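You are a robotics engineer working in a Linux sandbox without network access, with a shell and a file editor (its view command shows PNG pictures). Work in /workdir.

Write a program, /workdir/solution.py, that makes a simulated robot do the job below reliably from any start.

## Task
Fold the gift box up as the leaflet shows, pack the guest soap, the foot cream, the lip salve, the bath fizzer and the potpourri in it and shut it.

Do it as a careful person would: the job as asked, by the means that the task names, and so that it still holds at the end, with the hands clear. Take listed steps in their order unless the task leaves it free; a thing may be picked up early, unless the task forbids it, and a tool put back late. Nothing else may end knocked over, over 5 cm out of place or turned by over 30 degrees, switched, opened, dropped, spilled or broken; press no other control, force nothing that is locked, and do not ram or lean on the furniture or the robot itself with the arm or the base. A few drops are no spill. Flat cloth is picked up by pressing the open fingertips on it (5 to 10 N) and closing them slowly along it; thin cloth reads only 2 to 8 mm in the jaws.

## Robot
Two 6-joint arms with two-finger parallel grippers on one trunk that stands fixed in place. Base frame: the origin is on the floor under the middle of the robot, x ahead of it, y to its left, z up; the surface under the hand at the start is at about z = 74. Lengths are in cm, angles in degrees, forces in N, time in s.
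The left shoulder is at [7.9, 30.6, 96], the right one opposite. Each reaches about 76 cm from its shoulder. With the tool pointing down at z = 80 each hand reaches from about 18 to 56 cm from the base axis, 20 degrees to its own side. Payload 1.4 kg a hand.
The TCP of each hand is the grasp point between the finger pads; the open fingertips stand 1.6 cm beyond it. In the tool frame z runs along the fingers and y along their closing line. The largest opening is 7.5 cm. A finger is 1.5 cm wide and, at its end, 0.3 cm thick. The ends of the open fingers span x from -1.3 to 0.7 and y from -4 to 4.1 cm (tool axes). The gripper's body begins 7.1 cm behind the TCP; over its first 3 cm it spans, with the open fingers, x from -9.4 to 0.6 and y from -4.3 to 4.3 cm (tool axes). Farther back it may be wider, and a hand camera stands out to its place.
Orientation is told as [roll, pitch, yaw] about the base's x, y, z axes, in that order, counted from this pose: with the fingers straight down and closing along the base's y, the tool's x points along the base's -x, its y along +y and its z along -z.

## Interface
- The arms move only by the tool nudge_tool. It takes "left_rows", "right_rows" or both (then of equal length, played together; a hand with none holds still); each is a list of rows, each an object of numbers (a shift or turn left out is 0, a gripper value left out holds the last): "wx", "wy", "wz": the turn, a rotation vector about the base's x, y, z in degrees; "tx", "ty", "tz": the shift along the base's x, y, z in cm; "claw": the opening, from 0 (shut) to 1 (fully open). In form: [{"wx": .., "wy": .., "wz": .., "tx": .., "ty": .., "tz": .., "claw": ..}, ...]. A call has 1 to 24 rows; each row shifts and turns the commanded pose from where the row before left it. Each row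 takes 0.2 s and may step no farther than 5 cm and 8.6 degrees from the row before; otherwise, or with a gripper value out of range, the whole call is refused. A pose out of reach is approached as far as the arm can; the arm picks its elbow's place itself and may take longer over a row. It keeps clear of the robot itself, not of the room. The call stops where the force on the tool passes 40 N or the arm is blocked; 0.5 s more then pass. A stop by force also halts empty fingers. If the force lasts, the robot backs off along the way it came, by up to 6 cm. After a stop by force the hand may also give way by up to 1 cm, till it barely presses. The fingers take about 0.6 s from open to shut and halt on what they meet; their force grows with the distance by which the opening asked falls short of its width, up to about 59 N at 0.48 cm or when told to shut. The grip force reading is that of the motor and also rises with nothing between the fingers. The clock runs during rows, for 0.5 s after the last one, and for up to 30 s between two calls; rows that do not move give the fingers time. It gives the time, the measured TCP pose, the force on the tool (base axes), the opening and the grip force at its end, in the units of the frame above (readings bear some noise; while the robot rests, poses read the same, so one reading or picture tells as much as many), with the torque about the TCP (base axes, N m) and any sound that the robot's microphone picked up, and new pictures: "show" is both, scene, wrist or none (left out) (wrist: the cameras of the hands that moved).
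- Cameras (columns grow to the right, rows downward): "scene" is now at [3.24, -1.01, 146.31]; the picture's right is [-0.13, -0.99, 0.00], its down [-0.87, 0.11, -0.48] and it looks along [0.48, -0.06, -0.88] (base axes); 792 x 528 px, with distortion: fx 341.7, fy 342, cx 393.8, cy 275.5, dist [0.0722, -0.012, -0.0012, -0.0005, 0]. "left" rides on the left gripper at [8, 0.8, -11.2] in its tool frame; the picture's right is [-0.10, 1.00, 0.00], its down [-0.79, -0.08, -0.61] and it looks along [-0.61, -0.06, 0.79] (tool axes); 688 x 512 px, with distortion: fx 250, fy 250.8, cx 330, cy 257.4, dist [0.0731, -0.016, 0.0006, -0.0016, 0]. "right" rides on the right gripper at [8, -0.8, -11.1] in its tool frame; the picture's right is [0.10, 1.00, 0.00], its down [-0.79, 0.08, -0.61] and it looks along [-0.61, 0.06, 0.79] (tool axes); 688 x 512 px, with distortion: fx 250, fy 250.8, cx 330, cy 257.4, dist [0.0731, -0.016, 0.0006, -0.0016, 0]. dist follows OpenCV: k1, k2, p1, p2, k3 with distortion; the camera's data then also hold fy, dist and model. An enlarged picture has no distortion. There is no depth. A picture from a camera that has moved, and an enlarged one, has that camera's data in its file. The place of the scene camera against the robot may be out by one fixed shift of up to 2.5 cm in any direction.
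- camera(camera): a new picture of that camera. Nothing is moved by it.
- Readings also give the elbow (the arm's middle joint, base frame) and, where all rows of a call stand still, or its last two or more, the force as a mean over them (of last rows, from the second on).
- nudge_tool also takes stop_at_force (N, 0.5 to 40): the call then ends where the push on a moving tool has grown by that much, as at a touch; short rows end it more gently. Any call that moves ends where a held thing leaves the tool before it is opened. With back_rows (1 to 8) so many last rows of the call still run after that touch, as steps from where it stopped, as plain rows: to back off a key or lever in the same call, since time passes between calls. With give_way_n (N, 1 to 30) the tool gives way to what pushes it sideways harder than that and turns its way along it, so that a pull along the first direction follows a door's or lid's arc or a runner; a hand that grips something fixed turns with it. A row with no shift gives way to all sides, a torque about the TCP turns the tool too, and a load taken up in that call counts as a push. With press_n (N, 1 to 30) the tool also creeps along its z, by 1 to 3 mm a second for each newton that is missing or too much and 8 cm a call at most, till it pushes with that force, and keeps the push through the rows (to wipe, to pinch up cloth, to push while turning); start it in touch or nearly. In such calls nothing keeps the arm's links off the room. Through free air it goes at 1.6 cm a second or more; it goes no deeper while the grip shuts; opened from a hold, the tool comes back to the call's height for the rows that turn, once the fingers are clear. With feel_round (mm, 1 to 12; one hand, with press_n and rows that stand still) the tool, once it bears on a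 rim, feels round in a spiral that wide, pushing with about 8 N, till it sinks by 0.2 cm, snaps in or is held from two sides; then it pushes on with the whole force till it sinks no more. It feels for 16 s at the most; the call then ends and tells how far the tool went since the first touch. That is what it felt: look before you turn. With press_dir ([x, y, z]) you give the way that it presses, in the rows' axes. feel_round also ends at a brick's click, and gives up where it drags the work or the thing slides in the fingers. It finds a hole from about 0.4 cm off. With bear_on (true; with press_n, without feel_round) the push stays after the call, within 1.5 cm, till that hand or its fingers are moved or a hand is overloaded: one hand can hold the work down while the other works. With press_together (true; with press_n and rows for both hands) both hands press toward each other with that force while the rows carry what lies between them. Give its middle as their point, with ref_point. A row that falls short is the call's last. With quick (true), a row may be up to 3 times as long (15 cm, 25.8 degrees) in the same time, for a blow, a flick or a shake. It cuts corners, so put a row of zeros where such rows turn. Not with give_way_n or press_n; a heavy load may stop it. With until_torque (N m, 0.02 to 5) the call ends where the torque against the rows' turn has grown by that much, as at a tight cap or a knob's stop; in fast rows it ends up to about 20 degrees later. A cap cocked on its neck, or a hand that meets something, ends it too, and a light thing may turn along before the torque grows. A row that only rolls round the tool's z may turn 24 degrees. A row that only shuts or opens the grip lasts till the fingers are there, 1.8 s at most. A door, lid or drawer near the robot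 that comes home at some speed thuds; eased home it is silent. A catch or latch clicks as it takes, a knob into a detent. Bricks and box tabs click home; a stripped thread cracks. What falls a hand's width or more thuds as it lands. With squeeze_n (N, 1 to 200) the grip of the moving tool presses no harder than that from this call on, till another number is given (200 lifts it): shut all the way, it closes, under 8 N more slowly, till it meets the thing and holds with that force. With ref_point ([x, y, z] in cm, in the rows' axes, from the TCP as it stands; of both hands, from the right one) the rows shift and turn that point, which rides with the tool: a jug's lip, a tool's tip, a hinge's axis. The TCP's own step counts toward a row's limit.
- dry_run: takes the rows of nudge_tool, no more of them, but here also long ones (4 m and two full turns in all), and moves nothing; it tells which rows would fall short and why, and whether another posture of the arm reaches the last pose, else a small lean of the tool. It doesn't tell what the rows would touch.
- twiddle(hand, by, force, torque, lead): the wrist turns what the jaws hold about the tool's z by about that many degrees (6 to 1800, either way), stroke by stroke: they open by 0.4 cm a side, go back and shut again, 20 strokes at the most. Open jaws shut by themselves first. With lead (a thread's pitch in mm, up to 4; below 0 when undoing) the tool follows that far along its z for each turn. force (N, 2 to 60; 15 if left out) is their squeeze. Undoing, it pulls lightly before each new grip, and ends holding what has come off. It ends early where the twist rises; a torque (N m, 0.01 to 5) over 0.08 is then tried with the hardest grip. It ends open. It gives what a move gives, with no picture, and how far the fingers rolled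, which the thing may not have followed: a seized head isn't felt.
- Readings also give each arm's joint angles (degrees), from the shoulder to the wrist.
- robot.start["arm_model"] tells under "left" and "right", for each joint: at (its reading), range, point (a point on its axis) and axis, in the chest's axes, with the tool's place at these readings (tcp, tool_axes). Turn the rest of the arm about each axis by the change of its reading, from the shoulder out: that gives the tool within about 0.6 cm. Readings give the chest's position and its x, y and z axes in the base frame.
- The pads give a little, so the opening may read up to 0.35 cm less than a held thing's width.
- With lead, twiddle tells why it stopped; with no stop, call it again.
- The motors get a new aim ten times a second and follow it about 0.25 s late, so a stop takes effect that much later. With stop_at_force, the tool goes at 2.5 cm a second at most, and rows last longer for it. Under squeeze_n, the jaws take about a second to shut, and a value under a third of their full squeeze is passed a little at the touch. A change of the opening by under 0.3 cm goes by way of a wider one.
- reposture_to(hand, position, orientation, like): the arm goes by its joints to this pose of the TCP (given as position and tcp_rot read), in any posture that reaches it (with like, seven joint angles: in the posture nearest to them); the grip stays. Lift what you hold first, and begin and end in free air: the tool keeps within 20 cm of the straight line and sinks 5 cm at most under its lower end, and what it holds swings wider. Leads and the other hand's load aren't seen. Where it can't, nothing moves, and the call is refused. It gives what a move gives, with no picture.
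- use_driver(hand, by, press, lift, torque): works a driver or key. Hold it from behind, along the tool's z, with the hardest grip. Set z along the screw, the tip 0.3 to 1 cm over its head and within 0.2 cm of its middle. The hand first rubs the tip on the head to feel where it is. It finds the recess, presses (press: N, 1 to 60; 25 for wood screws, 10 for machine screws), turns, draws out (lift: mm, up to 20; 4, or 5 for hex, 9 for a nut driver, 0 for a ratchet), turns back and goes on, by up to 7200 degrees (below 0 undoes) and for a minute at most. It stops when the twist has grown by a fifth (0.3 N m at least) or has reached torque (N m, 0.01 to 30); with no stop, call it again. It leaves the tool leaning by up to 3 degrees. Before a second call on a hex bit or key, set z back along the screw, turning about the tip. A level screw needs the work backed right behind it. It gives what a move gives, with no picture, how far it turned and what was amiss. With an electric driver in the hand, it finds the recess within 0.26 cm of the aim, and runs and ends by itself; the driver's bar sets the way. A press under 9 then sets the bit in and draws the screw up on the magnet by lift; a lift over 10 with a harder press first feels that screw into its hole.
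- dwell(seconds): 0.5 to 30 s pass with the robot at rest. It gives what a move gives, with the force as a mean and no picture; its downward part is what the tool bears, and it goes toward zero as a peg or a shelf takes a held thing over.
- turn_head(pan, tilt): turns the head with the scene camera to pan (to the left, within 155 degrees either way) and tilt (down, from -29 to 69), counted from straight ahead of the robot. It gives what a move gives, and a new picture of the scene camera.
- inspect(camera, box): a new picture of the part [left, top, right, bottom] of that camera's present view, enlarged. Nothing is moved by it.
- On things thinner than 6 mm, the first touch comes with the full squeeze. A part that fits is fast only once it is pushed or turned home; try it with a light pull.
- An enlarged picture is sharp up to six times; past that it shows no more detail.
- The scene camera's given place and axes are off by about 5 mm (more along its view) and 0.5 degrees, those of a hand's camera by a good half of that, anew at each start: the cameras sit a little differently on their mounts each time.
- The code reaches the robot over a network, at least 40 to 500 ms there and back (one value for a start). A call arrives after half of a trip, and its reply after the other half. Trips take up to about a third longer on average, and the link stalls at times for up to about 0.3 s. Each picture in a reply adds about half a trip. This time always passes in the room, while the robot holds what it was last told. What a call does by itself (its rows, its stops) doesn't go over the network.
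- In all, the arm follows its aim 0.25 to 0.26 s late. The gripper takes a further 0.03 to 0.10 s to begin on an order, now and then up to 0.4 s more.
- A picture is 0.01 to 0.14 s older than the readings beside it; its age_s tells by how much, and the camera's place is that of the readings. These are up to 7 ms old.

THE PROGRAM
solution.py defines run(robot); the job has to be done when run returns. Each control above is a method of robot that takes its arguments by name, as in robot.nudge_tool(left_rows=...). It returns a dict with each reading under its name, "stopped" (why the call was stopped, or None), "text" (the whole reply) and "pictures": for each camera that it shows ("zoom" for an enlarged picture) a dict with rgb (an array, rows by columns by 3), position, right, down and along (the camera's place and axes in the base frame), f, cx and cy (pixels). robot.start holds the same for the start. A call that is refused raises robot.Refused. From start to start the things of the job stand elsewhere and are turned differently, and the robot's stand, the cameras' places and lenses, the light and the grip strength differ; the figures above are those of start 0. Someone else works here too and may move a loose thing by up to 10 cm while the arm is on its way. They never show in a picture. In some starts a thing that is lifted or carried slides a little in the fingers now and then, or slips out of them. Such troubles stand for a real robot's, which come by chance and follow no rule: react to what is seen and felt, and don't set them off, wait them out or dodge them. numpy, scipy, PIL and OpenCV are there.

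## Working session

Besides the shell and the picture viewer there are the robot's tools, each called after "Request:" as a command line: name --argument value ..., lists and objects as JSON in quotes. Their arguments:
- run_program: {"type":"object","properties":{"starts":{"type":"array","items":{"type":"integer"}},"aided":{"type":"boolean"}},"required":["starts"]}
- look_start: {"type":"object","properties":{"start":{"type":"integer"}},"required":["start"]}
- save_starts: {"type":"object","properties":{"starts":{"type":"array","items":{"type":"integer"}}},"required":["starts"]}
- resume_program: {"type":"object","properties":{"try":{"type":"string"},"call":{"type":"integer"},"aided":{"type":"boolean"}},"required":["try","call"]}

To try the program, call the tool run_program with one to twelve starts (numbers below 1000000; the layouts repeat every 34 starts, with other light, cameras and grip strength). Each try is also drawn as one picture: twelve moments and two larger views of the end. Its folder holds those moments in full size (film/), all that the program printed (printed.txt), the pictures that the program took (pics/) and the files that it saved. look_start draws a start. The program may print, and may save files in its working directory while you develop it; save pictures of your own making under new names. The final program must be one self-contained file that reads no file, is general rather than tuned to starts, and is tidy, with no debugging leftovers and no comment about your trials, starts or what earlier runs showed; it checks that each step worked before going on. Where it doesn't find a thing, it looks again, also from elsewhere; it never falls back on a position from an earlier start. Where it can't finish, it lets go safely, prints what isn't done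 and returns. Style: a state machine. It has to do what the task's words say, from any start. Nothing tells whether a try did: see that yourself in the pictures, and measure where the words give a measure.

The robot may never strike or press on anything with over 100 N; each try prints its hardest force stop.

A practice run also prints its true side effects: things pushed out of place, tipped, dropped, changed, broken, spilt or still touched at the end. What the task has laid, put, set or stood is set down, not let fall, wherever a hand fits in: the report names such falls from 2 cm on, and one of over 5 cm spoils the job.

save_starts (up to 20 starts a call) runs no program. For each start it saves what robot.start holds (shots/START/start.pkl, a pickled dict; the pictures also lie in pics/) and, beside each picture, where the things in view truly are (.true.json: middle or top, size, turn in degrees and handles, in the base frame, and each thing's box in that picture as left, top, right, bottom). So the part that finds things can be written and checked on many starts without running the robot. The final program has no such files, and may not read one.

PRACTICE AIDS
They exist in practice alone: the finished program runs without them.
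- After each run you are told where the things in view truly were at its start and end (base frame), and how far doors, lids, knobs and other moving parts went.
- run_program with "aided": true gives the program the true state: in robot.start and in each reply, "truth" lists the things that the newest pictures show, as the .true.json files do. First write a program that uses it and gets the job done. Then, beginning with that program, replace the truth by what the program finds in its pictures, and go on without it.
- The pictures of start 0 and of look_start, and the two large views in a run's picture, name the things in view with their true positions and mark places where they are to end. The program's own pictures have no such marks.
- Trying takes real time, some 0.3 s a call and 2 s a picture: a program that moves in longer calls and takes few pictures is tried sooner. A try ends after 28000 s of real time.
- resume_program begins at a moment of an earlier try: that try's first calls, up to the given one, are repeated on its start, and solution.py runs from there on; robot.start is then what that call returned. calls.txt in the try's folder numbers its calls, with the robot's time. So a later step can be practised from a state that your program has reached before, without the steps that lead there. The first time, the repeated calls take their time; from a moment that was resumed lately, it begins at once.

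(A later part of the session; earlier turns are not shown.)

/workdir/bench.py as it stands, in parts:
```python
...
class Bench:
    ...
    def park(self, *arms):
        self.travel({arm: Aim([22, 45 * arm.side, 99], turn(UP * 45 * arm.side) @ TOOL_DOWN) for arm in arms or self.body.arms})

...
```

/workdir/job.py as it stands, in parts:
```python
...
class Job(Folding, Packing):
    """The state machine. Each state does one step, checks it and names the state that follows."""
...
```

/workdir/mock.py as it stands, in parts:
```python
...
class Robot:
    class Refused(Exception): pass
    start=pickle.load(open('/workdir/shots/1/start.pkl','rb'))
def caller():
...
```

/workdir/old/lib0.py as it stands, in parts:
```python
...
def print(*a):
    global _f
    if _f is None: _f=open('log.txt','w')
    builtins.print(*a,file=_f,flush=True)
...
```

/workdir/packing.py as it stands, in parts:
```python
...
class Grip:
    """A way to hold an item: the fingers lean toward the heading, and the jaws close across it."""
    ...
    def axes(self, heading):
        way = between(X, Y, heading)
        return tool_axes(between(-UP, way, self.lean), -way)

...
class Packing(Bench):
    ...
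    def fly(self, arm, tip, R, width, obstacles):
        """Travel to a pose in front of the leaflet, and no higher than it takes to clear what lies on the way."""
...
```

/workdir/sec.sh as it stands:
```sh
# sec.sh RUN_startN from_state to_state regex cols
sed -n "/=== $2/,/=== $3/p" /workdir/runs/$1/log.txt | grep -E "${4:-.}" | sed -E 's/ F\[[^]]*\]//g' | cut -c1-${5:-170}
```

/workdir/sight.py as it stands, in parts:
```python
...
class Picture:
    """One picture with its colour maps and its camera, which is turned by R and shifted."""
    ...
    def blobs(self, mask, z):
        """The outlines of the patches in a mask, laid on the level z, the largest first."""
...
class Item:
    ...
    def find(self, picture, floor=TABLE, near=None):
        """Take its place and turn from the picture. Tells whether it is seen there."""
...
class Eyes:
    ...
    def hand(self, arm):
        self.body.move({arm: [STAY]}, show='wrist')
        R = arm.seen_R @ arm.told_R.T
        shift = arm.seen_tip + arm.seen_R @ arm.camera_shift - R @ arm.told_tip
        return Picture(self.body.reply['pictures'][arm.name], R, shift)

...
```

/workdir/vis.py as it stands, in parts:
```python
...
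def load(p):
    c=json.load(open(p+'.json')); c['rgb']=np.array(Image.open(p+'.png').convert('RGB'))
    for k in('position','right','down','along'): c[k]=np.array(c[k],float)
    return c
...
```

```bash
cd /workdir && cat > sh.sh <<'E'
# sh.sh RUN_startN from_state nlines [regex]
sed -n "/=== $2/,\$p" /workdir/runs/$1/log.txt | grep -E "${4:-.}" | head -$3 | sed -E 's/ (ourri|izzer|soap|cream|salve)\[[^]]*\][-0-9t]*//g; s/ w[07]\.[0-9]+//g; s/ MISS\[[^]]*\]/ MISS/' | cut -c1-190
E
for s in 35 43 10; do echo "## $s"; sh sh.sh 060_start$s shut 17 | grep -vE "lower_lid:26[89]|:27[3]$" ; done
```

```text
## 35
=== shut call 456 t 1039
[458] LOOK [37.4 -0.5 0.7] err [0.2 0.1 -0.3] share 0.93
MEAS bw:24/25 lid:35/35 Nw:86/86 Fw:81/85 flap:53/49
[461] lower_lid:270 l[-0.2 8.3 7.] e[-0.2 0.3 0.4] F[-3 6 4] r[0.2 -10.4 2.6] e[0.2 -0.5 -0.4] F[-2 -3 3] box[37.4 -1.8 1.] Nbe=103 Fbe=96 bw=70 lid=57
[462] lower_lid:272 l[-0.2 6.6 6.6] e[-0.2 -0.5 0.6] F[0 2 1] box[37.3 -1.7 2.] Nbe=111 Fbe=89 bw=84 lid=58
[463] lower_lid:273 box[37.3 -1.6 2.] Nbe=90 lid=64
[464] lower_lid:274 l[-0. 7. 6.] e[-0. -0.1 0.] F[0 0 2] r[0.1 -13.3 6.7] e[0.1 -0.3 -0.3] F[0 -1 0]
[465] tuck_flap:280 l[0. 6.5 6.7] e[0. -0.6 0.7] F[0 7 1] r[0.2 -6.4 5.8] e[0.2 0.1 0.1] F[1 -7 3] box[37.4 -1.5 2.] bw=86 lid=56 flap=137
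[466] tuck_flap:282 l[-0.1 6.4 7.3] e[-0.1 0.1 2.5] r[-3 2 0] F[-5 19 22] box[37.4 -1.6 2.] bw=90 flap=133
[467] tuck_flap:283 l[0.2 5. 6.7] e[0.2 -1.3 2.] r[-5 1 -1] F[-2 7 17] r[-0.3 -10.7 5.3] e[-0.3 -0.7 -1.2] F[6 3 -7] box[37.4 -3.7 -2.] bw=84 lid=66 flap=115
[468] tuck_flap:284 l[0.2 5.6 5.2] e[0.2 -0.7 0.4] F[0 1 7] r[0. -6.4 10.9] e[0. -0.3 -0.1] F[-6 -4 -1] bw=86 lid=80 flap=89
[469] press_lid:289 r[-0.4 -6.6 8.4] e[-0.4 -0.6 3.] F[-2 -5 32] top=91 in=89
[470] press_lid:290 top=95 in=85 Nw=88
[471] leave_box:293 l[0.1 31.7 14.7] e[0.1 0. 0.] F[-6 -6 0] box[37.4 -3.6 -2.] Fw=88
=== shut call 472 t 1097
## 43
=== shut call 479 t 988
[481] LOOK [37.7 -0.4 0.2] err [-0.2 0.1 0.2] share 0.93
MEAS bw:27/26 lid:33/35 Nw:85/87 Fw:87/87 flap:52/49
[484] lower_lid:270 l[0.2 8.6 7.3] e[0.2 0.6 0.7] F[1 8 4] r[-0.2 -10.2 3.] e[-0.2 -0.3 0.1] F[1 -4 -1] box[38.3 -1.5 -1.] Nbe=103 Fbe=103 bw=66 lid=58
[485] lower_lid:272 l[0.9 7. 7.6] e[0.9 -0.1 1.6] F[2 4 4] box[38.7 -2.1 -3.] Nbe=121 Fbe=91 bw=78 lid=56
[486] lower_lid:273 box[38.6 -2.1 -3.] Nbe=118 bw=79
[487] lower_lid:274 l[0.7 7. 7.3] e[0.7 -0.1 1.3] F[-1 1 3] r[-0.1 -13.4 7.3] e[-0.1 -0.4 0.3] F[-7 -3 0] Nbe=114
[488] leave_box:293 l[-0.2 32. 15.1] e[-0.2 0.3 0.4] F[-4 -5 0] Nbe=90 bw=41 lid=44
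=== wings call 489 t 1018
[491] LOOK [38.4 -2. -2.4] err [-0.2 0.1 0.6] share 0.93
[492] take_front:180 r[-1.5 -9.3 9.4] e[-0.1 -0.5 0.4] F[2 3 2] w3.60
[493] grip:110 r[-1.6 -9.1 2.5] e[-0.1 -0.2 0.1] F[1 0 4] box[38.6 -2.7 -2.]
[495] hold_for_lid:295 r[-1.6 -9.1 2.5] e[-0.1 -0.2 0.1] F[2 -1 3]
[496] carry:105 r[1. -6.3 2.6] e[0.1 -0.5 0.2] F[-4 -2 1] box[38.4 0.2 15.]
[497] hold_for_lid:297 r[-1.6 -9.3 2.5] e[-0.2 -0.4 0.1] F[-2 -1 9]
## 10
=== shut call 478 t 1007
[480] LOOK [37.4 -0.2 -0.5] err [-1.3 0.2 0.5] share 0.90
MEAS bw:18/17 lid:32/34 Nw:84/86 Fw:86/86 flap:53/49
[483] lower_lid:270 l[0.4 8.9 7.1] e[0.4 0.9 0.5] F[-3 10 6] r[0.1 -10.4 2.4] e[0.1 -0.5 -0.5] F[2 -5 1] box[39.2 -1.7 -2.] Nbe=109 Fbe=108 bw=61 lid=62
[484] lower_lid:272 l[2.1 8.4 7.8] e[2.1 1.3 1.7] r[-2 -3 2] F[-2 14 9] box[40.1 -2.6 -8.] Nbe=113 bw=63 Nw=84
[485] lower_lid:273 Nbe=116 Fbe=116 bw=66 lid=59
[486] lower_lid:274 l[1.4 7.1 7.6] e[1.4 -0. 1.6] r[-1 -3 0] F[-1 3 6] r[-0. -13.1 6.9] e[-0. -0.1 -0.] F[-4 -2 0] box[39.4 -3.9 -7.]
[487] leave_box:293 l[0. 32. 14.8] e[0. 0.3 0.1] F[-5 -6 0] box[39.1 -4.1 -6.] Nbe=90 Fbe=91
[488] rise:59 r[-0.1 -13. 13.7] e[-0.1 -0. -0.3] F[0 -2 -3] bw=32 lid=43
=== wings call 488 t 1038
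[490] LOOK [37.8 -3.9 -5.5] err [-1.3 0.2 0.5] share 0.93
[491] take_front:180 r[-0.6 -8.9 8.8] e[-0.1 -0. -0.2] F[0 -1 2] w3.59
[492] grip:110 r[-0.6 -8.9 2.1] e[-0.2 -0.1 -0.3] F[0 -1 3] box[39.1 -4.3 -6.]
[494] hold_for_lid:295 r[-0.6 -9. 2.1] e[-0.1 -0.1 -0.3] F[0 0 3]
[495] carry:105 r[2.2 -3.7 2.2] e[-0.3 -0.2 -0.2] F[-3 -4 0] box[39.3 0.4 15.]
```

```bash
cd /workdir && for d in runs/060*; do echo "$(basename $d | cut -c10-) $(sed -n '/=== wings/,/=== pack/p' $d/log.txt | grep '^MEAS' | head -12 | sed -E 's/MEAS bw:[-0-9]*\/([-0-9]*)\?? lid:[-0-9]*\/([-0-9]*).* Nw:([-0-9\/]*).* Fw:([-0-9\/]*).*/\1+\2(\3 \4)/' | uniq | tr '\n' ' ')"; done; for d in runs/060*; do echo "$(basename $d | cut -c10-) $(sed -n '/=== shut/,$p' $d/log.txt | grep -E 'lower_lid:27[02]|tuck_flap|press_lid:289' | head -7 | sed -E 's/^[^:]*:2([0-9]*) [lr]\[[^]]*\] e\[[^ ]* [^ ]* ([^]]*)\]/|\1 ez\2/' | grep -oE '\|[0-9]+ ez[-0-9.]+|(bw|lid|flap|Nbe|Fbe|top)=[0-9]+' | sed 's/flap/f/; s/lid/l/; s/bw/b/; s/=//' | tr '\n' ' ')"; done
```

```text
10 28+41(3/1 0/1) 27+41(1/1 85/86) 28+36(86/86 83/86) 28+36(86/86 85/86) 16+35(84/86 86/86) 32+43(83/84 84/86) 8+38(82/84 84/84) 6+31(82/84 87/86) 1+27(84/86 88/86) 
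11 45+30(3/1 1/1) 46+27(2/1 80/84) 44+19(2/1 80/84) 44+18(2/1 80/84) 45+16(2/1 78/84) 45+16(2/1 79/84) 47+13(2/1 81/84) 42+20(87/86 77/84) 46+10(86/86 79/84) 24+26(85/86 80/84) 
12 40+37(-1/1 -1/1) 40+35(1/1 84/84) 39+30(87/84 82/84) 40+24(83/84 84/84) 40+24(81/84 81/84) 22+38(85/84 81/84) 
13 44+29(0/0 1/1) 47+26(0/0 86/84) 45+19(84/85 84/84) 45+19(85/85 83/84) 29+29(85/85 84/84) 
14 
15 43+28(4/0 2/1) 44+27(4/0 86/85) 44+22(84/85 84/85) 29+28(84/85 84/85) 
35 36+42(-1/1 0/1) 39+38(1/1 84/85) 36+34(87/86 83/85) 36+34(86/86 82/85) 23+36(86/86 83/85) 
36 41+33(0/1 -1/1) 42+30(2/1 84/85) 40+26(83/85 86/85) 40+26(84/85 85/85) 25+35(84/85 85/85) 
38 46+31(-2/0 -2/1) 50+24(1/0 84/84) 44+23(86/86 83/84) 44+23(85/86 83/84) 29+33(85/86 81/84) 
39 45+27(-2/1 0/1) 51+20(-2/1 84/83) 43+23(87/88 82/83) 43+21(85/88 84/85) 43+21(86/88 83/85) 29+29(87/88 84/85) 
40 45+32(0/0 2/1) 46+29(1/0 86/85) 46+25(85/86 84/85) 46+25(85/86 83/85) 30+34(85/86 81/85) 
43 34+42(-1/1 -2/1) 35+41(1/1 85/87) 34+38(89/87 84/87) 34+38(83/87 89/87) 24+36(85/87 89/87) 41+44(85/85 83/87) 10+39(85/85 84/85) 6+35(83/85 93/87) 6+38(86/89 89/87) 2+32(86/89 89/87) 
10 |70 ez0.5 Nbe109 Fbe108 b61 l62 |72 ez1.7 Nbe113 b63 
11 |70 ez-0.3 b88 l44 |72 ez-0.6 b90 l64 |80 ez0.4 b84 l67 f108 |82 ez2.2 b90 l64 |83 ez-0.6 b88 l94 f86 |84 ez-0.6 |89 ez-0.6 
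12 |70 ez-0.4 Nbe93 b81 l58 |72 ez-0.7 Nbe91 b88 l70 |80 ez-0.1 Nbe89 Fbe89 b85 f101 |82 ez2. b88 f99 |83 ez1.3 b86 l78 |84 ez-0.4 b88 l93 f86 |89 ez-0.3 
13 |70 ez0. b89 l45 |72 ez-0.2 l63 |80 ez0.5 Nbe89 b84 l66 f96 |82 ez2. b90 f100 |83 ez-0.1 b87 l90 f89 |84 ez-0.2 |89 ez-0.4 l95 f85 
14 
15 |70 ez0.1 b88 l44 |72 ez-0.2 b90 l62 |80 ez0.7 b83 l65 f98 |82 ez1.9 b89 l68 |83 ez-0.1 b87 l90 f89 |84 ez-0.3 l92 f88 |89 ez-0.4 top82 l95 f84 
35 |70 ez0.4 Nbe103 Fbe96 b70 l57 |72 ez0.6 Nbe111 Fbe89 b84 l58 |80 ez0.7 b86 l56 f137 |82 ez2.5 b90 f133 |83 ez2. b84 l66 f115 |84 ez0.4 b86 l80 f89 |89 ez3. top91 
36 |70 ez0.2 b82 l53 |72 ez-0.1 b88 l65 |80 ez0.5 b84 f96 |82 ez2.3 b90 f101 |83 ez-0.4 Fbe90 b88 l93 f87 |84 ez-0.5 |89 ez-0.4 l95 f85 
38 |70 ez-0.1 b86 l48 |72 ez-0.2 b90 l62 |80 ez0.5 Nbe89 b84 l65 f93 |82 ez1.8 b90 l67 f98 |83 ez-0.6 b88 l93 f87 |84 ez-0.6 |89 ez-0.4 top83 f84 
39 |70 ez0.2 b88 l45 |72 ez-0.1 b90 l63 |80 ez0.7 Nbe89 b84 l65 f97 |82 ez2.1 b90 f100 |83 ez-0.6 b88 l94 f85 |84 ez-0.5 |89 ez-0.3 
40 |70 ez0.1 b85 l50 |72 ez-0.3 Fbe90 b90 l64 |80 ez0.4 b88 l62 f94 |82 ez1.9 b90 l67 f99 |83 ez-0.7 Nbe90 b88 l94 f86 |84 ez-0.7 |89 ez-0.4 
43 |70 ez0.7 Nbe103 Fbe103 b66 l58 |72 ez1.6 Nbe121 Fbe91 b78 l56 |70 ez4.1 l44 f79 |70 ez0.6 Nbe118 b65 l60 |72 ez1.6 Nbe124 b68 
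```

```bash
cd /workdir && sh sh.sh 060_start10 lid 60 "crease|turn_wing|turn_flap|grip|release|LOOK" | sed -E 's/ F\[[^]]*\]//g' | sed -n '5,36p'; sh sh.sh 060_start35 shut 40 | sed -n '15,32p' | sed -E 's/ F\[[^]]*\]//g'
```

```text
[297] crease_lid:210 l[2.1 4. 23.1] e[-0.4 1.6 -0.] box[39.3 0.5 0.]t1 bw=60 lid=54 flap=-10
[298] crease_lid:211 bw=62 lid=51
[299] crease_lid:212 l[2.1 8.7 21.1] e[-0.4 1.4 -0.8] r[3 1 0] box[39.3 0.5 0.] bw=24 lid=80 flap=-1
[300] crease_lid:213
[301] crease_lid:214 l[2.2 17.1 22.2] e[-0.3 0.3 -0.2] box[39.3 0.5 0.]t1 bw=35 lid=44
[302] release:123 l[0.8 17.9 27.1] e[0. 0.2 0.] w4.97 box[39.3 0.5 0.] bw=28 lid=41
[306] LOOK [38. 0.8 0.5] err [-1.3 0.3 0.5] share 0.75
[311] LOOK [37.7 1.2 15.9] err [-1.2 0.2 -0.1] share 0.79
[312] turn_wing:229 l[11.5 23.5 24.5] e[0.3 0.4 0.1] w5.95
[313] turn_wing:230 l[11.2 18.8 14.] e[0. 0.3 0.2] w5.95
[314] grip:110 l[11.2 18.7 13.9] e[0. 0.1 0.1] bw=24 Fw=0
[315] turn_wing:232 l[7. 15.1 15.3] bw=26 lid=44 Fw=114
[316] turn_wing:232 l[5.1 16.6 14.8] e[-0.3 0.3 -0.1] r[1 1 11] MISS box[38.7 1.2 17.] Fw=145 flap=-19
[317] turn_wing:233
[318] turn_wing:234 l[8.4 15.6 15.3] e[0.1 0.5 0.1] box[38.9 1.1 16.] lid=41 Fw=89 flap=-7
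[319] release:123 l[8.3 19.3 26.1] e[0. 0.3 0.1] w1.51 Fw=86
[323] LOOK [37.7 1.3 15.9] err [-1.2 0.2 -0.1] share 0.79
[324] turn_wing:229 l[-9.6 25.5 24.6] w6.01
[325] turn_wing:229 l[-11.1 24. 24.5] e[0.1 0.3 0.3] MISS w6.01
[326] turn_wing:230 l[-11.2 19.1 13.8] e[-0. 0.3 0.] w6.01
[327] grip:110 l[-11. 18. 14.3] e[0. 0. 0.1] box[39. 1.1 16.]t1 lid=38 Nw=19
[328] turn_wing:232 l[-5.8 18.2 14.2] e[-0.4 0.3 -0.1] r[0 -3 -8] box[38.9 1. 16.] lid=35 Nw=145 flap=-21
[329] turn_wing:233 box[39. 1. 17.]
[330] turn_wing:234 l[-8.4 16.4 15.1] e[-0.1 0.2 0.1] box[39. 1.1 16.]t1 bw=28 Nw=88 flap=-8
[331] release:123 l[-8.5 21.1 25.6] e[-0.2 0.1 0.1] w1.51 Nw=86
[335] LOOK [37.8 1.3 16.1] err [-1.2 0.2 0.1] share 0.78
[340] LOOK [38.1 0.7 -0.2] err [-1.2 0.2 0.8] share 0.77
[342] grip:110 l[3. 23.5 19.4] e[0. 0.2 0.2] bw=24 flap=0
[343] turn_flap:252 l[3. 24.5 15.] e[0. -0.2 0.4] box[39.3 0.5 -1.] bw=10 flap=99
[344] turn_flap:253 l[3.2 24.4 17.2] e[0.2 0.3 0.1] bw=15 flap=61
[345] release:123 l[1.2 22.5 22.4] e[-0.2 0.3 -0.1] w2.99 flap=49
[349] LOOK [38.1 0.7 -0.6] err [-1.2 0.2 0.4] share 0.76
[470] press_lid:290 top=95 in=85 Nw=88
[471] leave_box:293 l[0.1 31.7 14.7] e[0.1 0. 0.] box[37.4 -3.6 -2.] Fw=88
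=== shut call 472 t 1097
[474] LOOK [37.6 -3.5 -2.1] err [0.2 0.1 -0.1] share 0.69
MEAS bw:85/87? lid:81/80? Nw:79/88? Fw:56/88? flap:84/89
[475] lower_lid:268 l[-0.2 32.1 11.7] e[-0.2 0.1 -0.2] r[0.3 -13.4 7.8] e[0.3 -0.3 -0.1]
[476] lower_lid:269 l[0.1 20.2 6.] e[0.1 0.2 0.1] r[0.1 -10.1 2.7] e[0.1 -0.2 -0.2]
[477] lower_lid:270 l[-0.2 7.6 6.8] e[-0.2 -0.4 0.2] r[-0.1 -9.6 2.9] e[-0.1 0.4 -0.1]
[478] lower_lid:272 l[-0.8 7.2 5.2] e[-0.8 0.1 -0.8] box[37.4 -3.7 -2.]
[479] lower_lid:273
[480] lower_lid:274 l[-0.7 7.6 4.9] e[-0.7 0.5 -1.1] r[0.2 -13.2 6.8] e[0.2 -0.2 -0.2]
[481] tuck_flap:280 l[-0.2 6.8 6.] e[-0.2 -0.3 0.] r[0.3 -7.1 5.5] e[0.3 -0.6 -0.2] box[37.3 -3.4 -4.] lid=82 flap=96
[482] tuck_flap:282 l[-0.2 6.7 5.3] e[-0.2 0.4 0.6] box[37.3 -2.8 -4.]
[483] tuck_flap:283 l[-0.4 6.2 4.1] e[-0.4 -0.1 -0.7] r[-0.1 -10.1 6.2] e[-0.1 -0. -0.3] box[37.1 -3.7 -4.] lid=94 flap=85
[484] tuck_flap:284 l[-0.4 6.2 4.1] e[-0.4 -0.1 -0.7] r[0.1 -6.4 10.8] e[0.1 -0.4 -0.2]
[485] press_lid:289 r[-1.1 -7.3 5.] e[-1.1 -1.3 -0.4] r[-3 2 0]
[486] press_lid:290
[487] leave_box:293 l[-0. 31.6 14.8] e[-0. -0.1 0.1] bw=88
```

```bash
cd /workdir && sed -n '/=== pack/,/=== shut/p' runs/060_start11/log.txt | grep -E "PLAN|PRINT|===|hand" | cut -c1-120 | sed 's/=== pack call [0-9]* //' | tr '\n' ';' | sed 's/;t /\nt /g' | cut -c1-330; echo; sed -n '/=== pack/,/=== shut/p' runs/060_start38/log.txt | grep -E "PLAN" | cut -c1-120 | tail -4; grep -B4 -A8 "PRINT.*left the tool" runs/060_start15/log.txt | sed -E 's/ F\[[^]]*\]//g' | cut -c1-150
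```

```text
t 1059;PLAN potpourri right across 270 lean 10 head 358 -> [42.9 4.6] box[4.3 4.2] 449 cpu 0.0;[420] FIND ourri hand [36.8 -14.3] err [-0.2 1.2] 0;PRINT pack: the potpourri is not in the jaws
t 1091;PLAN potpourri right across 0 lean 20 head 90 -> [42.9 5.2] box[4.3 4.7] -1 cpu 0.0;[439] FIND ourri hand [28.7 -12.1] err [-0.4 1.5] 0;[446] FIND ourri hand [43.2 5.2] err [0.1 1.4] 90
t 1122;PLAN bath fizzer right across 0 lean 10 head 30 -> [34.2 4.7] box[-4.4 4.1] 90 cpu 0.0;[459] FIND izzer hand [30.5 -20.2] err [-0.1 1.3];[466] FIND izzer hand [34.3 5.2] err [-0.5 1.7]
t 1155;PLAN guest soap right across 180 lean 10 head 284 -> [42.5 -2.8] box[4.8 -3.3] 449 cpu 0.0;[479] FIND soap hand [30.2 -37.4] err [-0. 0.9] 0;[486] FIND soap hand [42.6 -2.2] err [-0.4 2.] 0
t 1188;PLAN foot cream right across 180 lean 15 head 330 -> [34.9 -4.4] box[-2.8 -4.9] 359 cpu 0.0;[500] FIND cream hand [63.2 -39.6] err [2.2 0.8] 0
t 1200;PLAN foot cream right across 180 lean 15 head 332 -> [34.9 -4.4] box[-2.8 -4.9] 359 cpu 0.0;[510] FIND cream hand [64.4 -40.1] err [3.4 0.3] 0
t 1210;PLAN foot cream right across 180 lean 15 head 332 -> [34.9 -4.4] box[-2.8 -4.9] 359 cpu 0.0;[520] FIND cream hand False
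t 1221;PLAN foot cream right across 180 lean 15 head 332 -> [34.9 -4.4] box[-2.8 -4.9] 359 cpu 0.0;[530] FIND cream hand [63.9 -40.] err [2.9 0.4] 0
t 1232;PLAN foot cream right across 180 lean 15 head 332 -> [34.9 -4.4] box[-2.8 -4.9] 359 cpu 0.0;[540] FIND cream hand False
t 1242;PLAN foot cream right across 180 lean 15 head 332 -> [34.9 -4.4] box[-2.8 -4.9] 359 cpu 0.0;[550] FIND cream hand False;[557] FIND cream hand False
t 1276;PLAN guest soap right across 0 lean 10 head 86 -> [41.2 3.8] box[4.8 -3.3] 84 cpu 0.0;[571] FIND soap hand False
t 1288;PLAN guest soap right across 0 lean 10 head 86 -> [41.2 3.9] box[4.8 -3.3] 84 cpu 0.0;[580] FIND soap hand False;[587] FIND soap hand [41.1 4.2] err [-0.5 1.5] 1
t 1320;PLAN foot cream right across 180 lean 20 head 358 -> [33.5 3.1] box[-2.8 -4.9] 354 cpu 0.0;[600] FIND cream hand [36.1 -4.5] err [-0.2 1.2] 0;[607] FIND cream hand [33.9 3.1] err [0. 1.3] 0
t 1350;PLAN lip salve right across 0 lean 10 head 345 -> [35.5 6.9] box[-1. -0.6] 105 cpu 0.0;[620] FIND salve hand [40.3 -36.1] err [0. 1.3];[627] FIND salve hand [41.5 8.5] err [5.9 2.8]
t 1382;=== shut call 638 t 1387;

PLAN bath fizzer right across 0 lean 15 head 90 -> [33.5 5.8] box[-4.4 4.6] 90 cpu 0.0
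PLAN guest soap right across 180 lean 10 head 280 -> [42.3 -2.] box[4.8 -3.3] 450 cpu 0.0
PLAN foot cream right across 0 lean 10 head 76 -> [35.1 -3.9] box[-2.8 -4.9] 1 cpu 0.0
PLAN lip salve right across 0 lean 10 head 345 -> [36.7 -0.3] box[-1. -0.6] 45 cpu 0.0
[71] set_down:141 l[16.5 54. 2.3] e[0.2 -0.1 0.1] w0.00
[72] set_down:142 l[16.4 53.9 0.7] e[0.1 -0.1 0.] w0.00
[73] set_down:144 l[16.5 54. 3.8] e[0.2 -0. 0.1] w1.09
[74] rise:59 l[16.4 54. 9.2] e[0.1 -0.1 0.2] MISS[-18 75 17 73 105 46] w1.09
PRINT clear: stopped in row 7 (left hand): the held thing left the tool; the commanded pose is now the measured one
[75] back_off:43 l[16.4 54. 9.1] e[0.1 -0.1 0.1] MISS[-18 75 17 73 105 46] w1.09 r[-33.4 -33.1 25.] e[0.1 0. -0.] w1.99
[76] release:123 l[15.8 52.5 15.] e[0.5 -0.1 1.3] r[0 -4 -1] MISS[-16 69 17 78 105 47] w3.11
[77] rise:59 l[15.6 52.4 14.9] e[0.2 -0.2 0.9] r[0 -3 -1] MISS[-16 69 17 78 105 47] w3.11
[78] back_off:43 l[15.6 52.4 14.9] e[0.2 -0.2 0.9] r[0 -3 -1] MISS[-16 69 17 78 105 47] w3.11 r[-33.4 -33.1 25.] e[0.1 0. -0.] w1.99
[79] release:123 r[-33.4 -33. 30.] e[0.1 0.1 0.] r[-7 -6 1] MISS[-43 -7 94 86 89 -1] w4.00
[80] rise:59 r[-33.4 -33. 30.] e[0.1 0.1 0.] r[-7 -6 1] MISS[-43 -7 94 86 89 -1] w4.00
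=== clear call 82 t 144
[83] FIND izzer scene [43.6 40.6] err [-0.1 -0.5]
```

```bash
cd /workdir && sh sec.sh 060_start14 square_sides front "MEAS|Ns=|be=|===" 170 | cut -c1-200 | sed -E 's/ [lr]\[[^]]*\]//' | head -32
```

```text
=== square_sides call 118 t 224
MEAS Ns:78/77? Nfe:-2/-1 Nbe:-1/-1 Fs:75/76? Ffe:0/-1? Fbe:0/-1?
[125] push_over:101 e[0.2 -0.1 0.4] w0.00 Ns=144 Nfe=-20 Nbe=-20
[126] push_over:103 Ns=158 Nfe=-70 Nbe=-70
[127] push_over:104 e[-0. -0. 0.1] w0.00 Ns=93 Nfe=-36 Nbe=-36
=== square_sides call 128 t 261
MEAS Ns:92/93? Nfe:-36/-36 Nbe:-36/-36 Fs:76/76? Ffe:0/-1? Fbe:0/-1?
[135] push_over:101 e[-0.2 0.7 0.] w0.00 Fs=141 Ffe=-13 Fbe=-13
[136] push_over:103 Fs=145 Ffe=-24 Fbe=-24
[137] push_over:104 e[-0. 0.1 -0.3] w0.00 Fs=86 Ffe=-9 Fbe=-9
=== square_sides call 138 t 299
MEAS Ns:92/93? Nfe:-36/-36 Nbe:-36/-36 Fs:87/86? Ffe:-9/-9? Fbe:-10/-9?
=== ears call 140 t 303
MEAS Ns:91/93? Nfe:-36/-36 Nbe:-36/-36 Fs:87/86? Ffe:-9/-9? Fbe:-10/-9?
[148] grip:110 e[-0. 0.1 0.] w0.22 Fbe=0
[149] turn_ear:120 w0.22 Fs=90 Fbe=118
[150] turn_ear:120 e[-0.7 0.1 -0.] r[1 0 -4] w0.22 box[35.8 0.9 1.] Fbe=157
[152] turn_ear:122 e[-0.6 0.1 0.1] w0.22 Fbe=91
[156] grip:110 e[-1.2 0.4 -0.] w0.20 box[35.1 1.1 4.] Nbe=25
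[157] turn_ear:120 e[-0.2 -0.4 -0.] w0.22 box[35.6 1.3 2.] Ns=89 Nbe=154
[159] turn_ear:122 e[0.1 0.2 -0.] w0.20 Nbe=94
[160] release:123 e[0. 0.3 0.1] w2.50 Nbe=90
=== ears call 161 t 371
MEAS Ns:89/90? Nfe:-36/-36 Nbe:92/90 Fs:86/86? Ffe:-11/-9? Fbe:91/90?
[176] turn_ear:118 e[-0.5 -0. 0.1] w4.51 Ns=80 Nfe=-26
[177] grip:110 e[-1. 0.2 0.1] w0.20 box[34.8 1. -2.] Ns=92 Nfe=25
=== ears call 182 t 437
MEAS Ns:91/92? Nfe:91/91? Nbe:92/90 Fs:86/86? Ffe:88/88? Fbe:91/90?
=== front call 184 t 440
```

```bash
cd /workdir && sed -n '/^\[550\]/,/^\[566\]/p' runs/060_start11/log.txt | cut -c1-220 | head -14;  sed -n '/^\[62[0-9]\]/p;/^\[63[0-1]\]/p' runs/060_start11/log.txt | cut -c1-200; echo; sed -n '/^\[6[3-9]\]/p;/^\[70\]/p' runs/060_start15/log.txt | cut -c1-250; grep "^===" runs/060_start38/log.txt | awk '{printf "%s:%s ", substr($2,1,4), $6}'; grep -n -E "^ *(500|510|520|550|557|627)\b" runs/060_start11/calls.txt | cut -c1-150; ls runs/060_start11/pics | tail -60 | grep right.png | tr '\n' ' '
```

```text
[550] FIND cream hand False
[551] transfer:121 r[60.4 -39.2 2.1] e[-0.3 -0.1 -0.9] F[12 -2 -2] w6.16
[552] transfer:122 r[60.4 -39.1 0.7] e[-0.3 -0. 0.1] F[-14 2 2] w2.96 cream[60.9 -40.8 75.]151
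[553] transfer:125 r[60.4 -39.2 2.5] e[-0.3 -0.1 -0.] F[-11 2 -1] w2.96 cream[60.8 -40.8 76.7]151
[554] fly:162 r[45.3 -36.2 8.5] e[0.3 -0.2 0.3] F[8 -2 0] w2.92 cream[46.9 -38. 81.4]151t31
[555] fly:163 r[34.5 -4.7 8.2] e[-0.5 -0.4 0.] F[3 1 -1] w2.92 box[36.9 4.9 -6.] ourri[40.9 8.4 75.3]174 izzer[32.9 8.2 75.3]-47 soap[40.9 -0.2 75.3]-94 cream[35.3 -6.1 80.6]178t33
[556] fly:165 r[34.5 -4.6 8.1] e[-0.4 -0.3 0.3] F[3 0 1] w2.92 box[37. 5. -5.]
[557] FIND cream hand False
[558] set_down:141 r[-2.9 -5.2 3.4] e[-0.1 -0.3 1.] F[0 0 6] w2.92 box[37.1 5.5 -5.] ourri[41. 9. 75.3]175 izzer[33. 8.7 75.3]-46 soap[41.1 0.4 75.3]-93 cream[36. -5.8 76.3]179t20
[559] set_down:142 r[-2.9 -5.1 1.6] e[-0.1 -0.2 0.7] F[-1 0 6] w2.92 box[37.2 6.1 -6.] ourri[41.1 9.6 75.3]174 izzer[33.1 9.3 75.3]-47 soap[41.1 1. 75.3]-94 cream[36.3 -5.7 75.]179
[560] set_down:144 r[-2.9 -5. 4.1] e[-0.1 -0.1 0.2] F[-1 -1 -2] w4.01 box[37.3 6.8 -7.] ourri[41.3 10.1 75.3]173 izzer[33.3 10. 75.3]-48 soap[41.2 1.6 75.3]-95
=== pack call 561 t 1276
[562] park:62 l[21.7 45.1 24.3] e[-0.3 0.1 -0.7] F[0 0 0] w5.02 r[21.8 -45. 25.2] e[-0.2 -0. 0.2] F[2 0 -4] w4.01 bw=29 lid=23
[564] LOOK [36.8 7.6 -6.3] err [-0.5 0.8 0.7] share 0.88
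[620] FIND salve hand [40.3 -36.1] err [0. 1.3]
[621] transfer:121 r[40.2 -35.9 3.4] e[-0.1 0.2 0.4] F[0 0 2] w7.34
[622] transfer:122 r[40.1 -35.9 0.6] e[-0.2 0.3 0.1] F[0 0 1] w4.09
[623] transfer:125 r[40.1 -35.9 2.5] e[-0.2 0.3 -0.] F[-1 -1 -3] w4.09 salve[40.4 -37.2 76.7]-17
[624] fly:162 r[40.2 -35.8 8.2] e[-0.1 0.3 0.1] F[1 -1 -2] w4.09 salve[40.5 -37.2 82.4]-17
[625] fly:163 r[35.4 6.7 8.5] e[-0.1 -0.2 0.3] F[-7 -8 0] w4.09 salve[35.7 5.8 83.]103t1
[626] fly:165 r[35.2 6.7 7.9] e[-0.3 -0.2 0.1] F[-3 -4 0] w4.09 salve[35.6 5.7 82.4]103
[627] FIND salve hand [41.5 8.5] err [5.9 2.8]
[628] set_down:141 r[-1. -0.7 2.7] e[-0.1 0. 0.4] F[1 1 2] w4.09 salve[35.7 5.9 77.2]104t1
[629] set_down:142 r[-1.4 -0.8 0.7] e[-0.4 -0. -0.1] F[3 3 1] w4.09 salve[35.5 5.7 75.2]104
[630] set_down:144 r[-1.2 -0.8 3.9] e[-0.2 -0. 0.1] F[1 3 -4] w5.18

[63] transfer:121 l[59.1 47.2 3.5] e[0.1 0.2 0.4] F[8 1 1] w7.50
[64] transfer:122 l[58.9 47.1 0.7] e[-0. 0.1 0.1] F[8 2 3] w4.45
[65] transfer:125 l[58.6 47. 2.] e[-0.4 0. -0.6] F[-4 -2 -3] w4.45 ourri[58. 46.9 76.2]66t1
[66] fly:162 l[44.8 42.2 4.6] e[-0.2 -0.1 -0.2] F[-6 -1 1] w2.07 ourri[48.7 43.9 75.]65 !!['stopped in row 7 (left hand): the held thing left the tool; the commanded pose is now the measured one', 'the held thing left the tool; the commanded pose is 
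[70] FIND ourri hand [49.5 42.5] err [0.8 -1.4] 0
surv:0 cali:8 clea:91 clea:125 clea:159 drag:159 drag:189 near:193 far_:243 squa:309 squa:350 squa:391 ears:396 ears:471 ears:545 fron:549 fron:600 lock:645 hand:661 hand:708 hand:752 lid:752 lid:812 wing:819 wing:866 wing:910 flap:919 flap:950 pack:963 pack:1002 pack:1039 pack:1079 pack:1121 pack:1165 pack:1204 shut:1209 shut:1274 END:t 500:500 1199.7 s nudge_tool
510:510 1210.4 s nudge_tool
520:520 1221.0 s nudge_tool
550:550 1252.5 s nudge_tool
557:557 1268.6 s nudge_tool
627:627 1374.0 s nudge_tool
641_right.png 648_right.png 661_right.png 668_right.png 682_right.png 689_right.png 
```

```bash
cd /workdir && python3 - <<'E'
import glob,json
from PIL import Image
fs=[]
for f in sorted(glob.glob('runs/060_start11/pics/*_right.json')):
    p=json.load(open(f))['position']
    if int(f.split('/')[-1][:3])>400: fs.append(f.replace('.json','.png'));print(f[-14:-11],[round(v) for v in p],end=' ')
sel=[fs[7],fs[9],fs[13],fs[-1]]
im=Image.new('RGB',(2*516,2*384))
for i,f in enumerate(sel): im.paste(Image.open(f).resize((516,384)),(i%2*516,i//2*384))
im.save('/tmp/a.png')
E
```

```text
477 [26, -16, 93] 496 [29, -26, 91] 504 [31, 4, 91] 517 [21, -28, 93] 524 [35, -6, 92] 538 [26, -29, 93] 545 [43, -14, 92] 559 [50, -36, 92] 569 [50, -36, 92] 579 [50, -36, 92] 590 [50, -36, 92] 600 [50, -37, 92] 610 [50, -36, 92] 617 [23, -6, 92] 632 [40, -9, 93] 641 [40, -9, 93] 648 [40, -8, 92] 661 [23, -6, 91] 668 [21, 3, 91] 682 [29, -36, 93] 689 [38, -4, 92] 
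```

View /tmp/a.png

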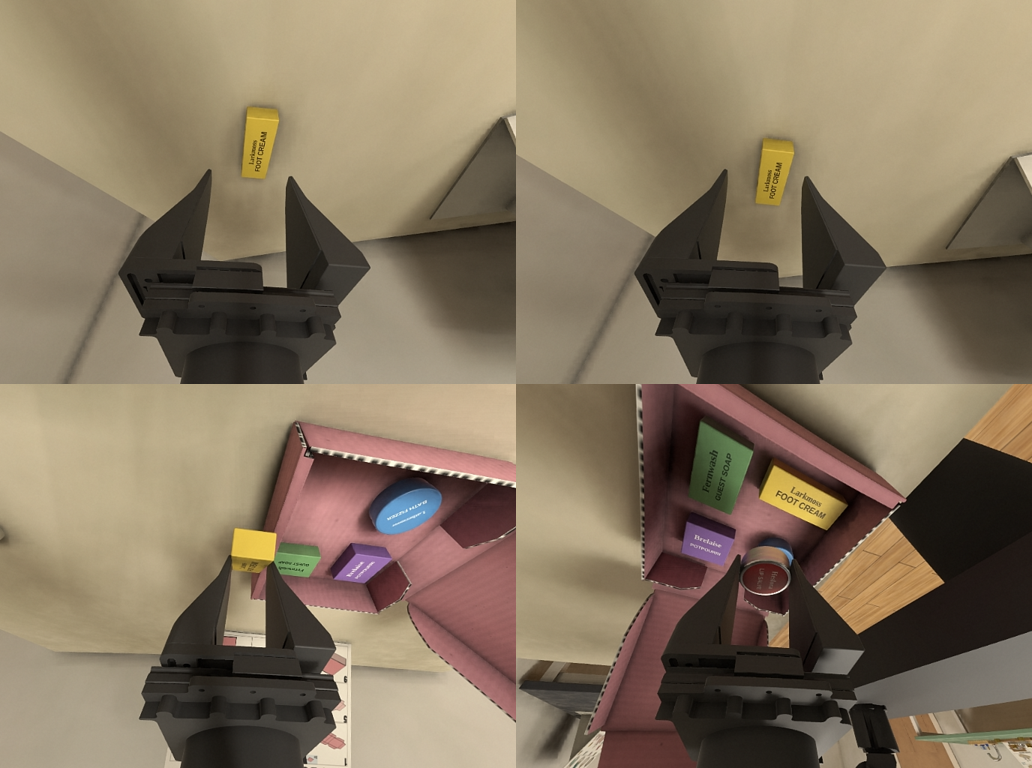

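```bash
cd /workdir && cat > pl.py <<'E'
import json,numpy as np
from PIL import Image
from job import *
np.set_printoptions(suppress=True,precision=2,linewidth=200)
def load(f,shift=ZERO):
    d=json.load(open(f.replace('.png','.json')));d['rgb']=np.array(Image.open(f).convert('RGB'));d.setdefault('f',d.get('fx'))
    return Picture(d,np.eye(3),np.array(shift,float))
class RB:
    import pickle
    start=pickle.load(open('/workdir/shots/1/start.pkl','rb'))
ITEMS={i.name:i for i in Job(RB()).items}
E
python3 - <<'E'
from pl import *
for n in(559,579):
    p=load(f'runs/060_start11/pics/{n}_right.png');i=ITEMS['foot cream']
    print(i.find(p),i.centre)
    c=345 if n==559 else 340
    print([(r,int(p.red[r,c]*100),int(p.blue[r,c]*100)) for r in range(120,340,16)])
E
```

```text
True [ 64.75 -41.38  74.  ]
[(120, 4, -12), (136, 5, -13), (152, 8, -42), (168, 8, -43), (184, 8, -42), (200, 10, -40), (216, 7, -34), (232, 8, -44), (248, 5, -11), (264, 5, -11), (280, 5, -12), (296, 5, -12), (312, 5, -12), (328, 5, -12)]
False [ 64.75 -41.38  74.  ]
[(120, 4, -10), (136, 4, -10), (152, 4, -11), (168, 4, -12), (184, 6, -20), (200, 7, -39), (216, 8, -44), (232, 8, -41), (248, 8, -38), (264, 9, -44), (280, 5, -11), (296, 5, -12), (312, 5, -12), (328, 5, -12)]
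```

```bash
cd /workdir && python3 - <<'E'
from pl import *
for n in(559,569,579,590,600,610):
    f=f'runs/060_start11/pics/{n}_right.png';p=load(f);i=ITEMS['foot cream'];d=json.load(open(f[:-3]+'json'))
    o=p.blobs((p.blue<-.28)&(p.red<.16),75)[0];r=cv2.minAreaRect(o)
    print(n,p.eye,p.axes[2],d.get('age_s'),np.round(r[0],1),np.round(r[1],1))
E
sed -n '/^\[49[3-9]\]/p;/^\[50[0-9]\]/p' runs/060_start11/log.txt | grep -v FIND | cut -c1-200; sed -n '497,501p' runs/060_start11/calls.txt
```

```text
559 [ 49.57 -36.36  92.27] [ 0.76 -0.33 -0.57] 0.037 [ 64.7 -41.3] [ 3.6 10.7]
569 [ 49.63 -36.43  92.31] [ 0.77 -0.31 -0.56] 0.043 [ 66.  -41.8] [ 3.7 11.4]
579 [ 49.8  -36.35  92.19] [ 0.76 -0.31 -0.57] 0.048 [ 70.1 -43.2] [ 4.3 14.4]
590 [ 49.63 -36.25  91.99] [ 0.76 -0.31 -0.57] 0.025 [ 65.4 -41.6] [ 3.6 11.2]
600 [ 49.76 -36.54  91.83] [ 0.76 -0.31 -0.58] 0.023 [ 70.  -43.2] [ 4.4 14.5]
610 [ 49.59 -36.42  92.06] [ 0.76 -0.31 -0.57] 0.03 [ 66.2 -41.9] [ 3.8 11.7]
[502] LOOK [37.8 0.5 -0.5] err [-0.4 0.8 0.5] share 0.85
497 1194.0 s inspect
498 1196.6 s nudge_tool
499 1198.9 s nudge_tool
500 1199.7 s nudge_tool
501 1203.1 s nudge_tool
```

```bash
cd /workdir && grep -h "FIND.*hand" runs/060*/log.txt runs/058*/log.txt | awk -F'[][]' '{split($4,a," "); if (a[1]>55) printf "%s(%s) ", $4, $6}'; cat > solution.py <<'E'
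import sys; sys.path.insert(0,'/workdir')
from job import *
np.set_printoptions(suppress=True,precision=1,linewidth=200)
def run(robot):
    j=Job(robot);a=j.body.arms[1];i=j.items[3];g=Grip(i,180,15)
    for k in range(2):
        j.park()
        j.fly(a,np.array([60.7,-39.2,82]),g.axes(332),6.2,np.zeros((1,3)))
        for n in range(3):
            p=j.eyes.hand(a);o=p.blobs((p.blue<-.28)&(p.red<.16),75)[0];r=cv2.minAreaRect(o)
            print(p.eye,np.round(r[0],1),np.round(r[1],1),a.seen_q,j.body.reply['right_force'])
E
```

```text
68.7 -35.(0.4 1.6) 59.4 39.3(0.1 0.8) 62. 37.7(0.5 1.5) 61.1 37.4(0.2 1.2) 63.2 -39.6(2.2 0.8) 64.4 -40.1(3.4 0.3) 63.9 -40.(2.9 0.4) 61.7 54.4(1.1 1.4) 61.6 54.4(1. 1.4) 58. -34.3(1.5 -0.7) 67. 39.6(1.3 0.3) 58.9 47.(0.3 0.1) 67.8 -32.8(0.5 -0.2) 57.3 27.4(1.2 0.1) 57.5 -37.5(1.7 0.6) 59.4 -27.5(1.4 0.5) 56.5 42.9(0.7 -0.7) 70.9 -26.1(1.5 -0.9) 57.2 28.6(0.2 -0.1) 56.5 -33.1(0.3 0.4) 55.4 -48.9(0.5 -0.1) 57.6 -39.3(0.1 -0.3) 59.9 37.6(1.3 0.3) 58.2 25.5(0.5 -1.2) 74.8 -30.1(1. -0.4) 56. 43.(0.2 -0.6) 70.7 -26.(1.3 -0.8) 61.4 -29.8(0.6 0.6) 56.4 -27.7(0.4 0.5) 63.7 29.2(0.7 -0.5) 61.5 47.9(0.7 0.1) 61.7 47.5(0.8 -0.4) 68.7 -34.(1.3 1.) 
```

Request:
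run_program --starts '[11]' --aided true

```text
start 11: the program crashed; ended at 22 s after 12 calls; force stops 1, the hardest at 40 N; side effects: none; picture: runs/061_start11/film.png
truly, at the start (base frame, cm): gift box middle [43.1, -12.8, 74.1], turned 44.0 degrees; guest soap middle [30.2, -38.3, 75.0], turned 104.0 degrees; gift box inside top [43.0, -12.7, 74.3], turned 44.0 degrees; foot cream middle [61.0, -40.4, 75.0], turned 150.0 degrees; lip salve middle [40.3, -37.4, 74.8], turned -17.0 degrees; bath fizzer middle [47.2, 15.4, 75.0], turned -73.0 degrees; potpourri middle [59.3, 38.5, 75.0], turned -12.0 degrees; gift box lid middle [27.3, 3.8, 74.1], turned to -0.0 degrees (shut 90.0, open 0.0); gift box left side middle [35.0, -20.5, 74.1], turned to 0.0 degrees (shut 90.0, open 0.0); gift box left front ear middle [43.1, -29.0, 74.1], turned to -0.0 degrees (shut 90.0, open 0.0); gift box lid flap middle [19.9, 11.6, 74.1], turned to 0.0 degrees (shut 90.0, open 0.0); gift box right lid wing middle [34.5, 11.1, 74.1], turned to 0.0 degrees (shut 90.0, open 0.0); gift box left lid wing middle [19.7, -3.0, 74.1], turned to 0.0 degrees (shut 90.0, open 0.0); gift box back wall middle [35.1, -4.3, 74.1], turned to -0.0 degrees (shut 90.0, open 0.0); gift box front wall middle [51.2, -21.3, 74.1], turned to -0.0 degrees (shut 90.0, open 0.0); gift box right back ear middle [43.2, 3.4, 74.1], turned to 0.0 degrees (shut 90.0, open 0.0)
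truly, at the end (base frame, cm): gift box middle [43.1, -12.8, 74.1], turned 44.0 degrees; guest soap middle [30.2, -38.3, 75.0], turned 104.0 degrees; gift box inside top [43.0, -12.7, 74.3], turned 44.0 degrees; foot cream middle [61.0, -40.4, 75.0], turned 150.0 degrees; lip salve middle [40.3, -37.4, 74.8], turned -17.0 degrees; bath fizzer middle [47.2, 15.4, 75.0], turned -73.0 degrees; potpourri middle [59.3, 38.5, 75.0], turned -12.0 degrees; gift box inner wall middle [55.2, -25.5, 74.1], turned to -0.0 degrees (shut 90.0, open 0.0); gift box wall top middle [53.2, -23.4, 74.1], turned to -0.0 degrees (shut 90.0, open 0.0); gift box left front ear middle [43.1, -29.0, 74.1], turned to -0.0 degrees (shut 90.0, open 0.0); gift box front wall middle [51.2, -21.3, 74.1], turned to -0.0 degrees (shut 90.0, open 0.0); gift box right front ear middle [59.4, -13.6, 74.1], turned to -0.0 degrees (shut 90.0, open 0.0); gift box left side middle [35.0, -20.5, 74.1], turned to 0.0 degrees (shut 90.0, open 0.0); gift box right side middle [51.3, -5.1, 74.1], turned to -0.0 degrees (shut 90.0, open 0.0); gift box left back ear middle [27.0, -12.1, 74.1], turned to 0.0 degrees (shut 90.0, open 0.0); gift box back wall middle [35.1, -4.3, 74.1], turned to -0.0 degrees (shut 90.0, open 0.0)
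truly, parts that move: gift box lid turns from 90 (shut) to 0 (open) degrees: -0 at the start, -0 to -0 on the way, -0 at the end; gift box left side turns from 90 (shut) to 0 (open) degrees: 0 at the start, 0 to 0 on the way, 0 at the end; gift box left front ear turns from 90 (shut) to 0 (open) degrees: -0 at the start, -0 to -0 on the way, -0 at the end; gift box lid flap turns from 90 (shut) to 0 (open) degrees: 0 at the start, 0 to 0 on the way, 0 at the end; gift box right lid wing turns from 90 (shut) to 0 (open) degrees: 0 at the start, 0 to 0 on the way, 0 at the end; gift box left lid wing turns from 90 (shut) to 0 (open) degrees: 0 at the start, 0 to 0 on the way, 0 at the end; gift box back wall turns from 90 (shut) to 0 (open) degrees: -0 at the start, -0 to -0 on the way, -0 at the end; gift box front wall turns from 90 (shut) to 0 (open) degrees: -0 at the start, -0 to -0 on the way, -0 at the end
[ 49.9 -34.4  91.9] [ 73.  -44.7] [ 4.7 17.1] [-9.2 71.  25.4 67.6 94.9 18.4] [-12.3, 1.6, 0.0]
[ 49.9 -34.4  91.9] [ 66.1 -42. ] [ 3.6 11.6] [-9.2 71.  25.3 67.7 94.9 18.4] [-11.4, 1.7, -0.5]
[ 50.  -34.4  92.1] [ 64.1 -41.3] [ 3.4 10.2] [-9.2 71.  24.8 67.7 94.9 18.4] [-10.3, 3.0, -0.5]
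[ 50.  -34.4  92. ] [ 77.2 -46.1] [ 5.3 20.7] [-9.2 73.8 19.6 70.6 94.8 18.3] [-6.4, 1.1, 0.3]
[ 49.3 -34.3  91.1] [ 68.8 -43. ] [ 4.  13.7] [-9.2 73.8 22.8 70.9 94.8 18.3] [-26.1, 4.7, -4.0]
Traceback (most recent call last):
  File "solution.py", line 10, in run
    p=j.eyes.hand(a);o=p.blobs((p.blue<-.28)&(p.red<.16),75)[0];r=cv2.minAreaRect(o)
  File "/workdir/sight.py", line 305, in hand
    self.body.move({arm: [STAY]}, show='wrist')
    ~~~~~~~~~~~~~~^^^^^^^^^^^^^^^^^^^^^^^^^^^^^
  File "/workdir/motion.py", line 236, in move
    self.send(plan, options)
    ~~~~~~~~~^^^^^^^^^^^^^^^
  File "/workdir/motion.py", line 282, in send
    self.check_stop(rows)
    ~~~~~~~~~~~~~~~^^^^^^
  File "/workdir/motion.py", line 288, in check_stop
    self.give_up(arms, self.reply['stopped'])
    ~~~~~~~~~~~~^^^^^^^^^^^^^^^^^^^^^^^^^^^^^
  File "/workdir/motion.py", line 307, in give_up
    raise Trouble(reason)
motion.Trouble: stopped in row 1 (right hand): the force on the tool passed its limit at 40 N (the readings are from after the stop); the commanded pose is now the measured one
```

```bash
cd /workdir && ls runs/061_start11/film runs/061_start11/pics | tr '\n' ' ' | cut -c1-500; python3 - <<'E'
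from PIL import Image
im=Image.open('runs/061_start11/film.png');print(im.size);w,h=im.size
im.crop((0,int(h*.55),w,h)).resize((1100,int(1100*h*.45/w))).save('/tmp/a.png')
E
```

```text
runs/061_start11/film: 00_0s.png 01_0s.png 02_6s.png 03_6s.png 04_11s.png 05_11s.png 06_17s.png 07_17s.png 08_22s.png 09_22s.png 10_22s.png 11_22s.png  runs/061_start11/pics: 000_left.json 000_left.png 000_right.json 000_right.png 000_scene.json 000_scene.png 005_right.json 005_right.png 006_right.json 006_right.png 007_right.json 007_right.png 013_right.json 013_right.png 014_right.json 014_right.png 015_right.json 015_right.png 
(1280, 1000)
```

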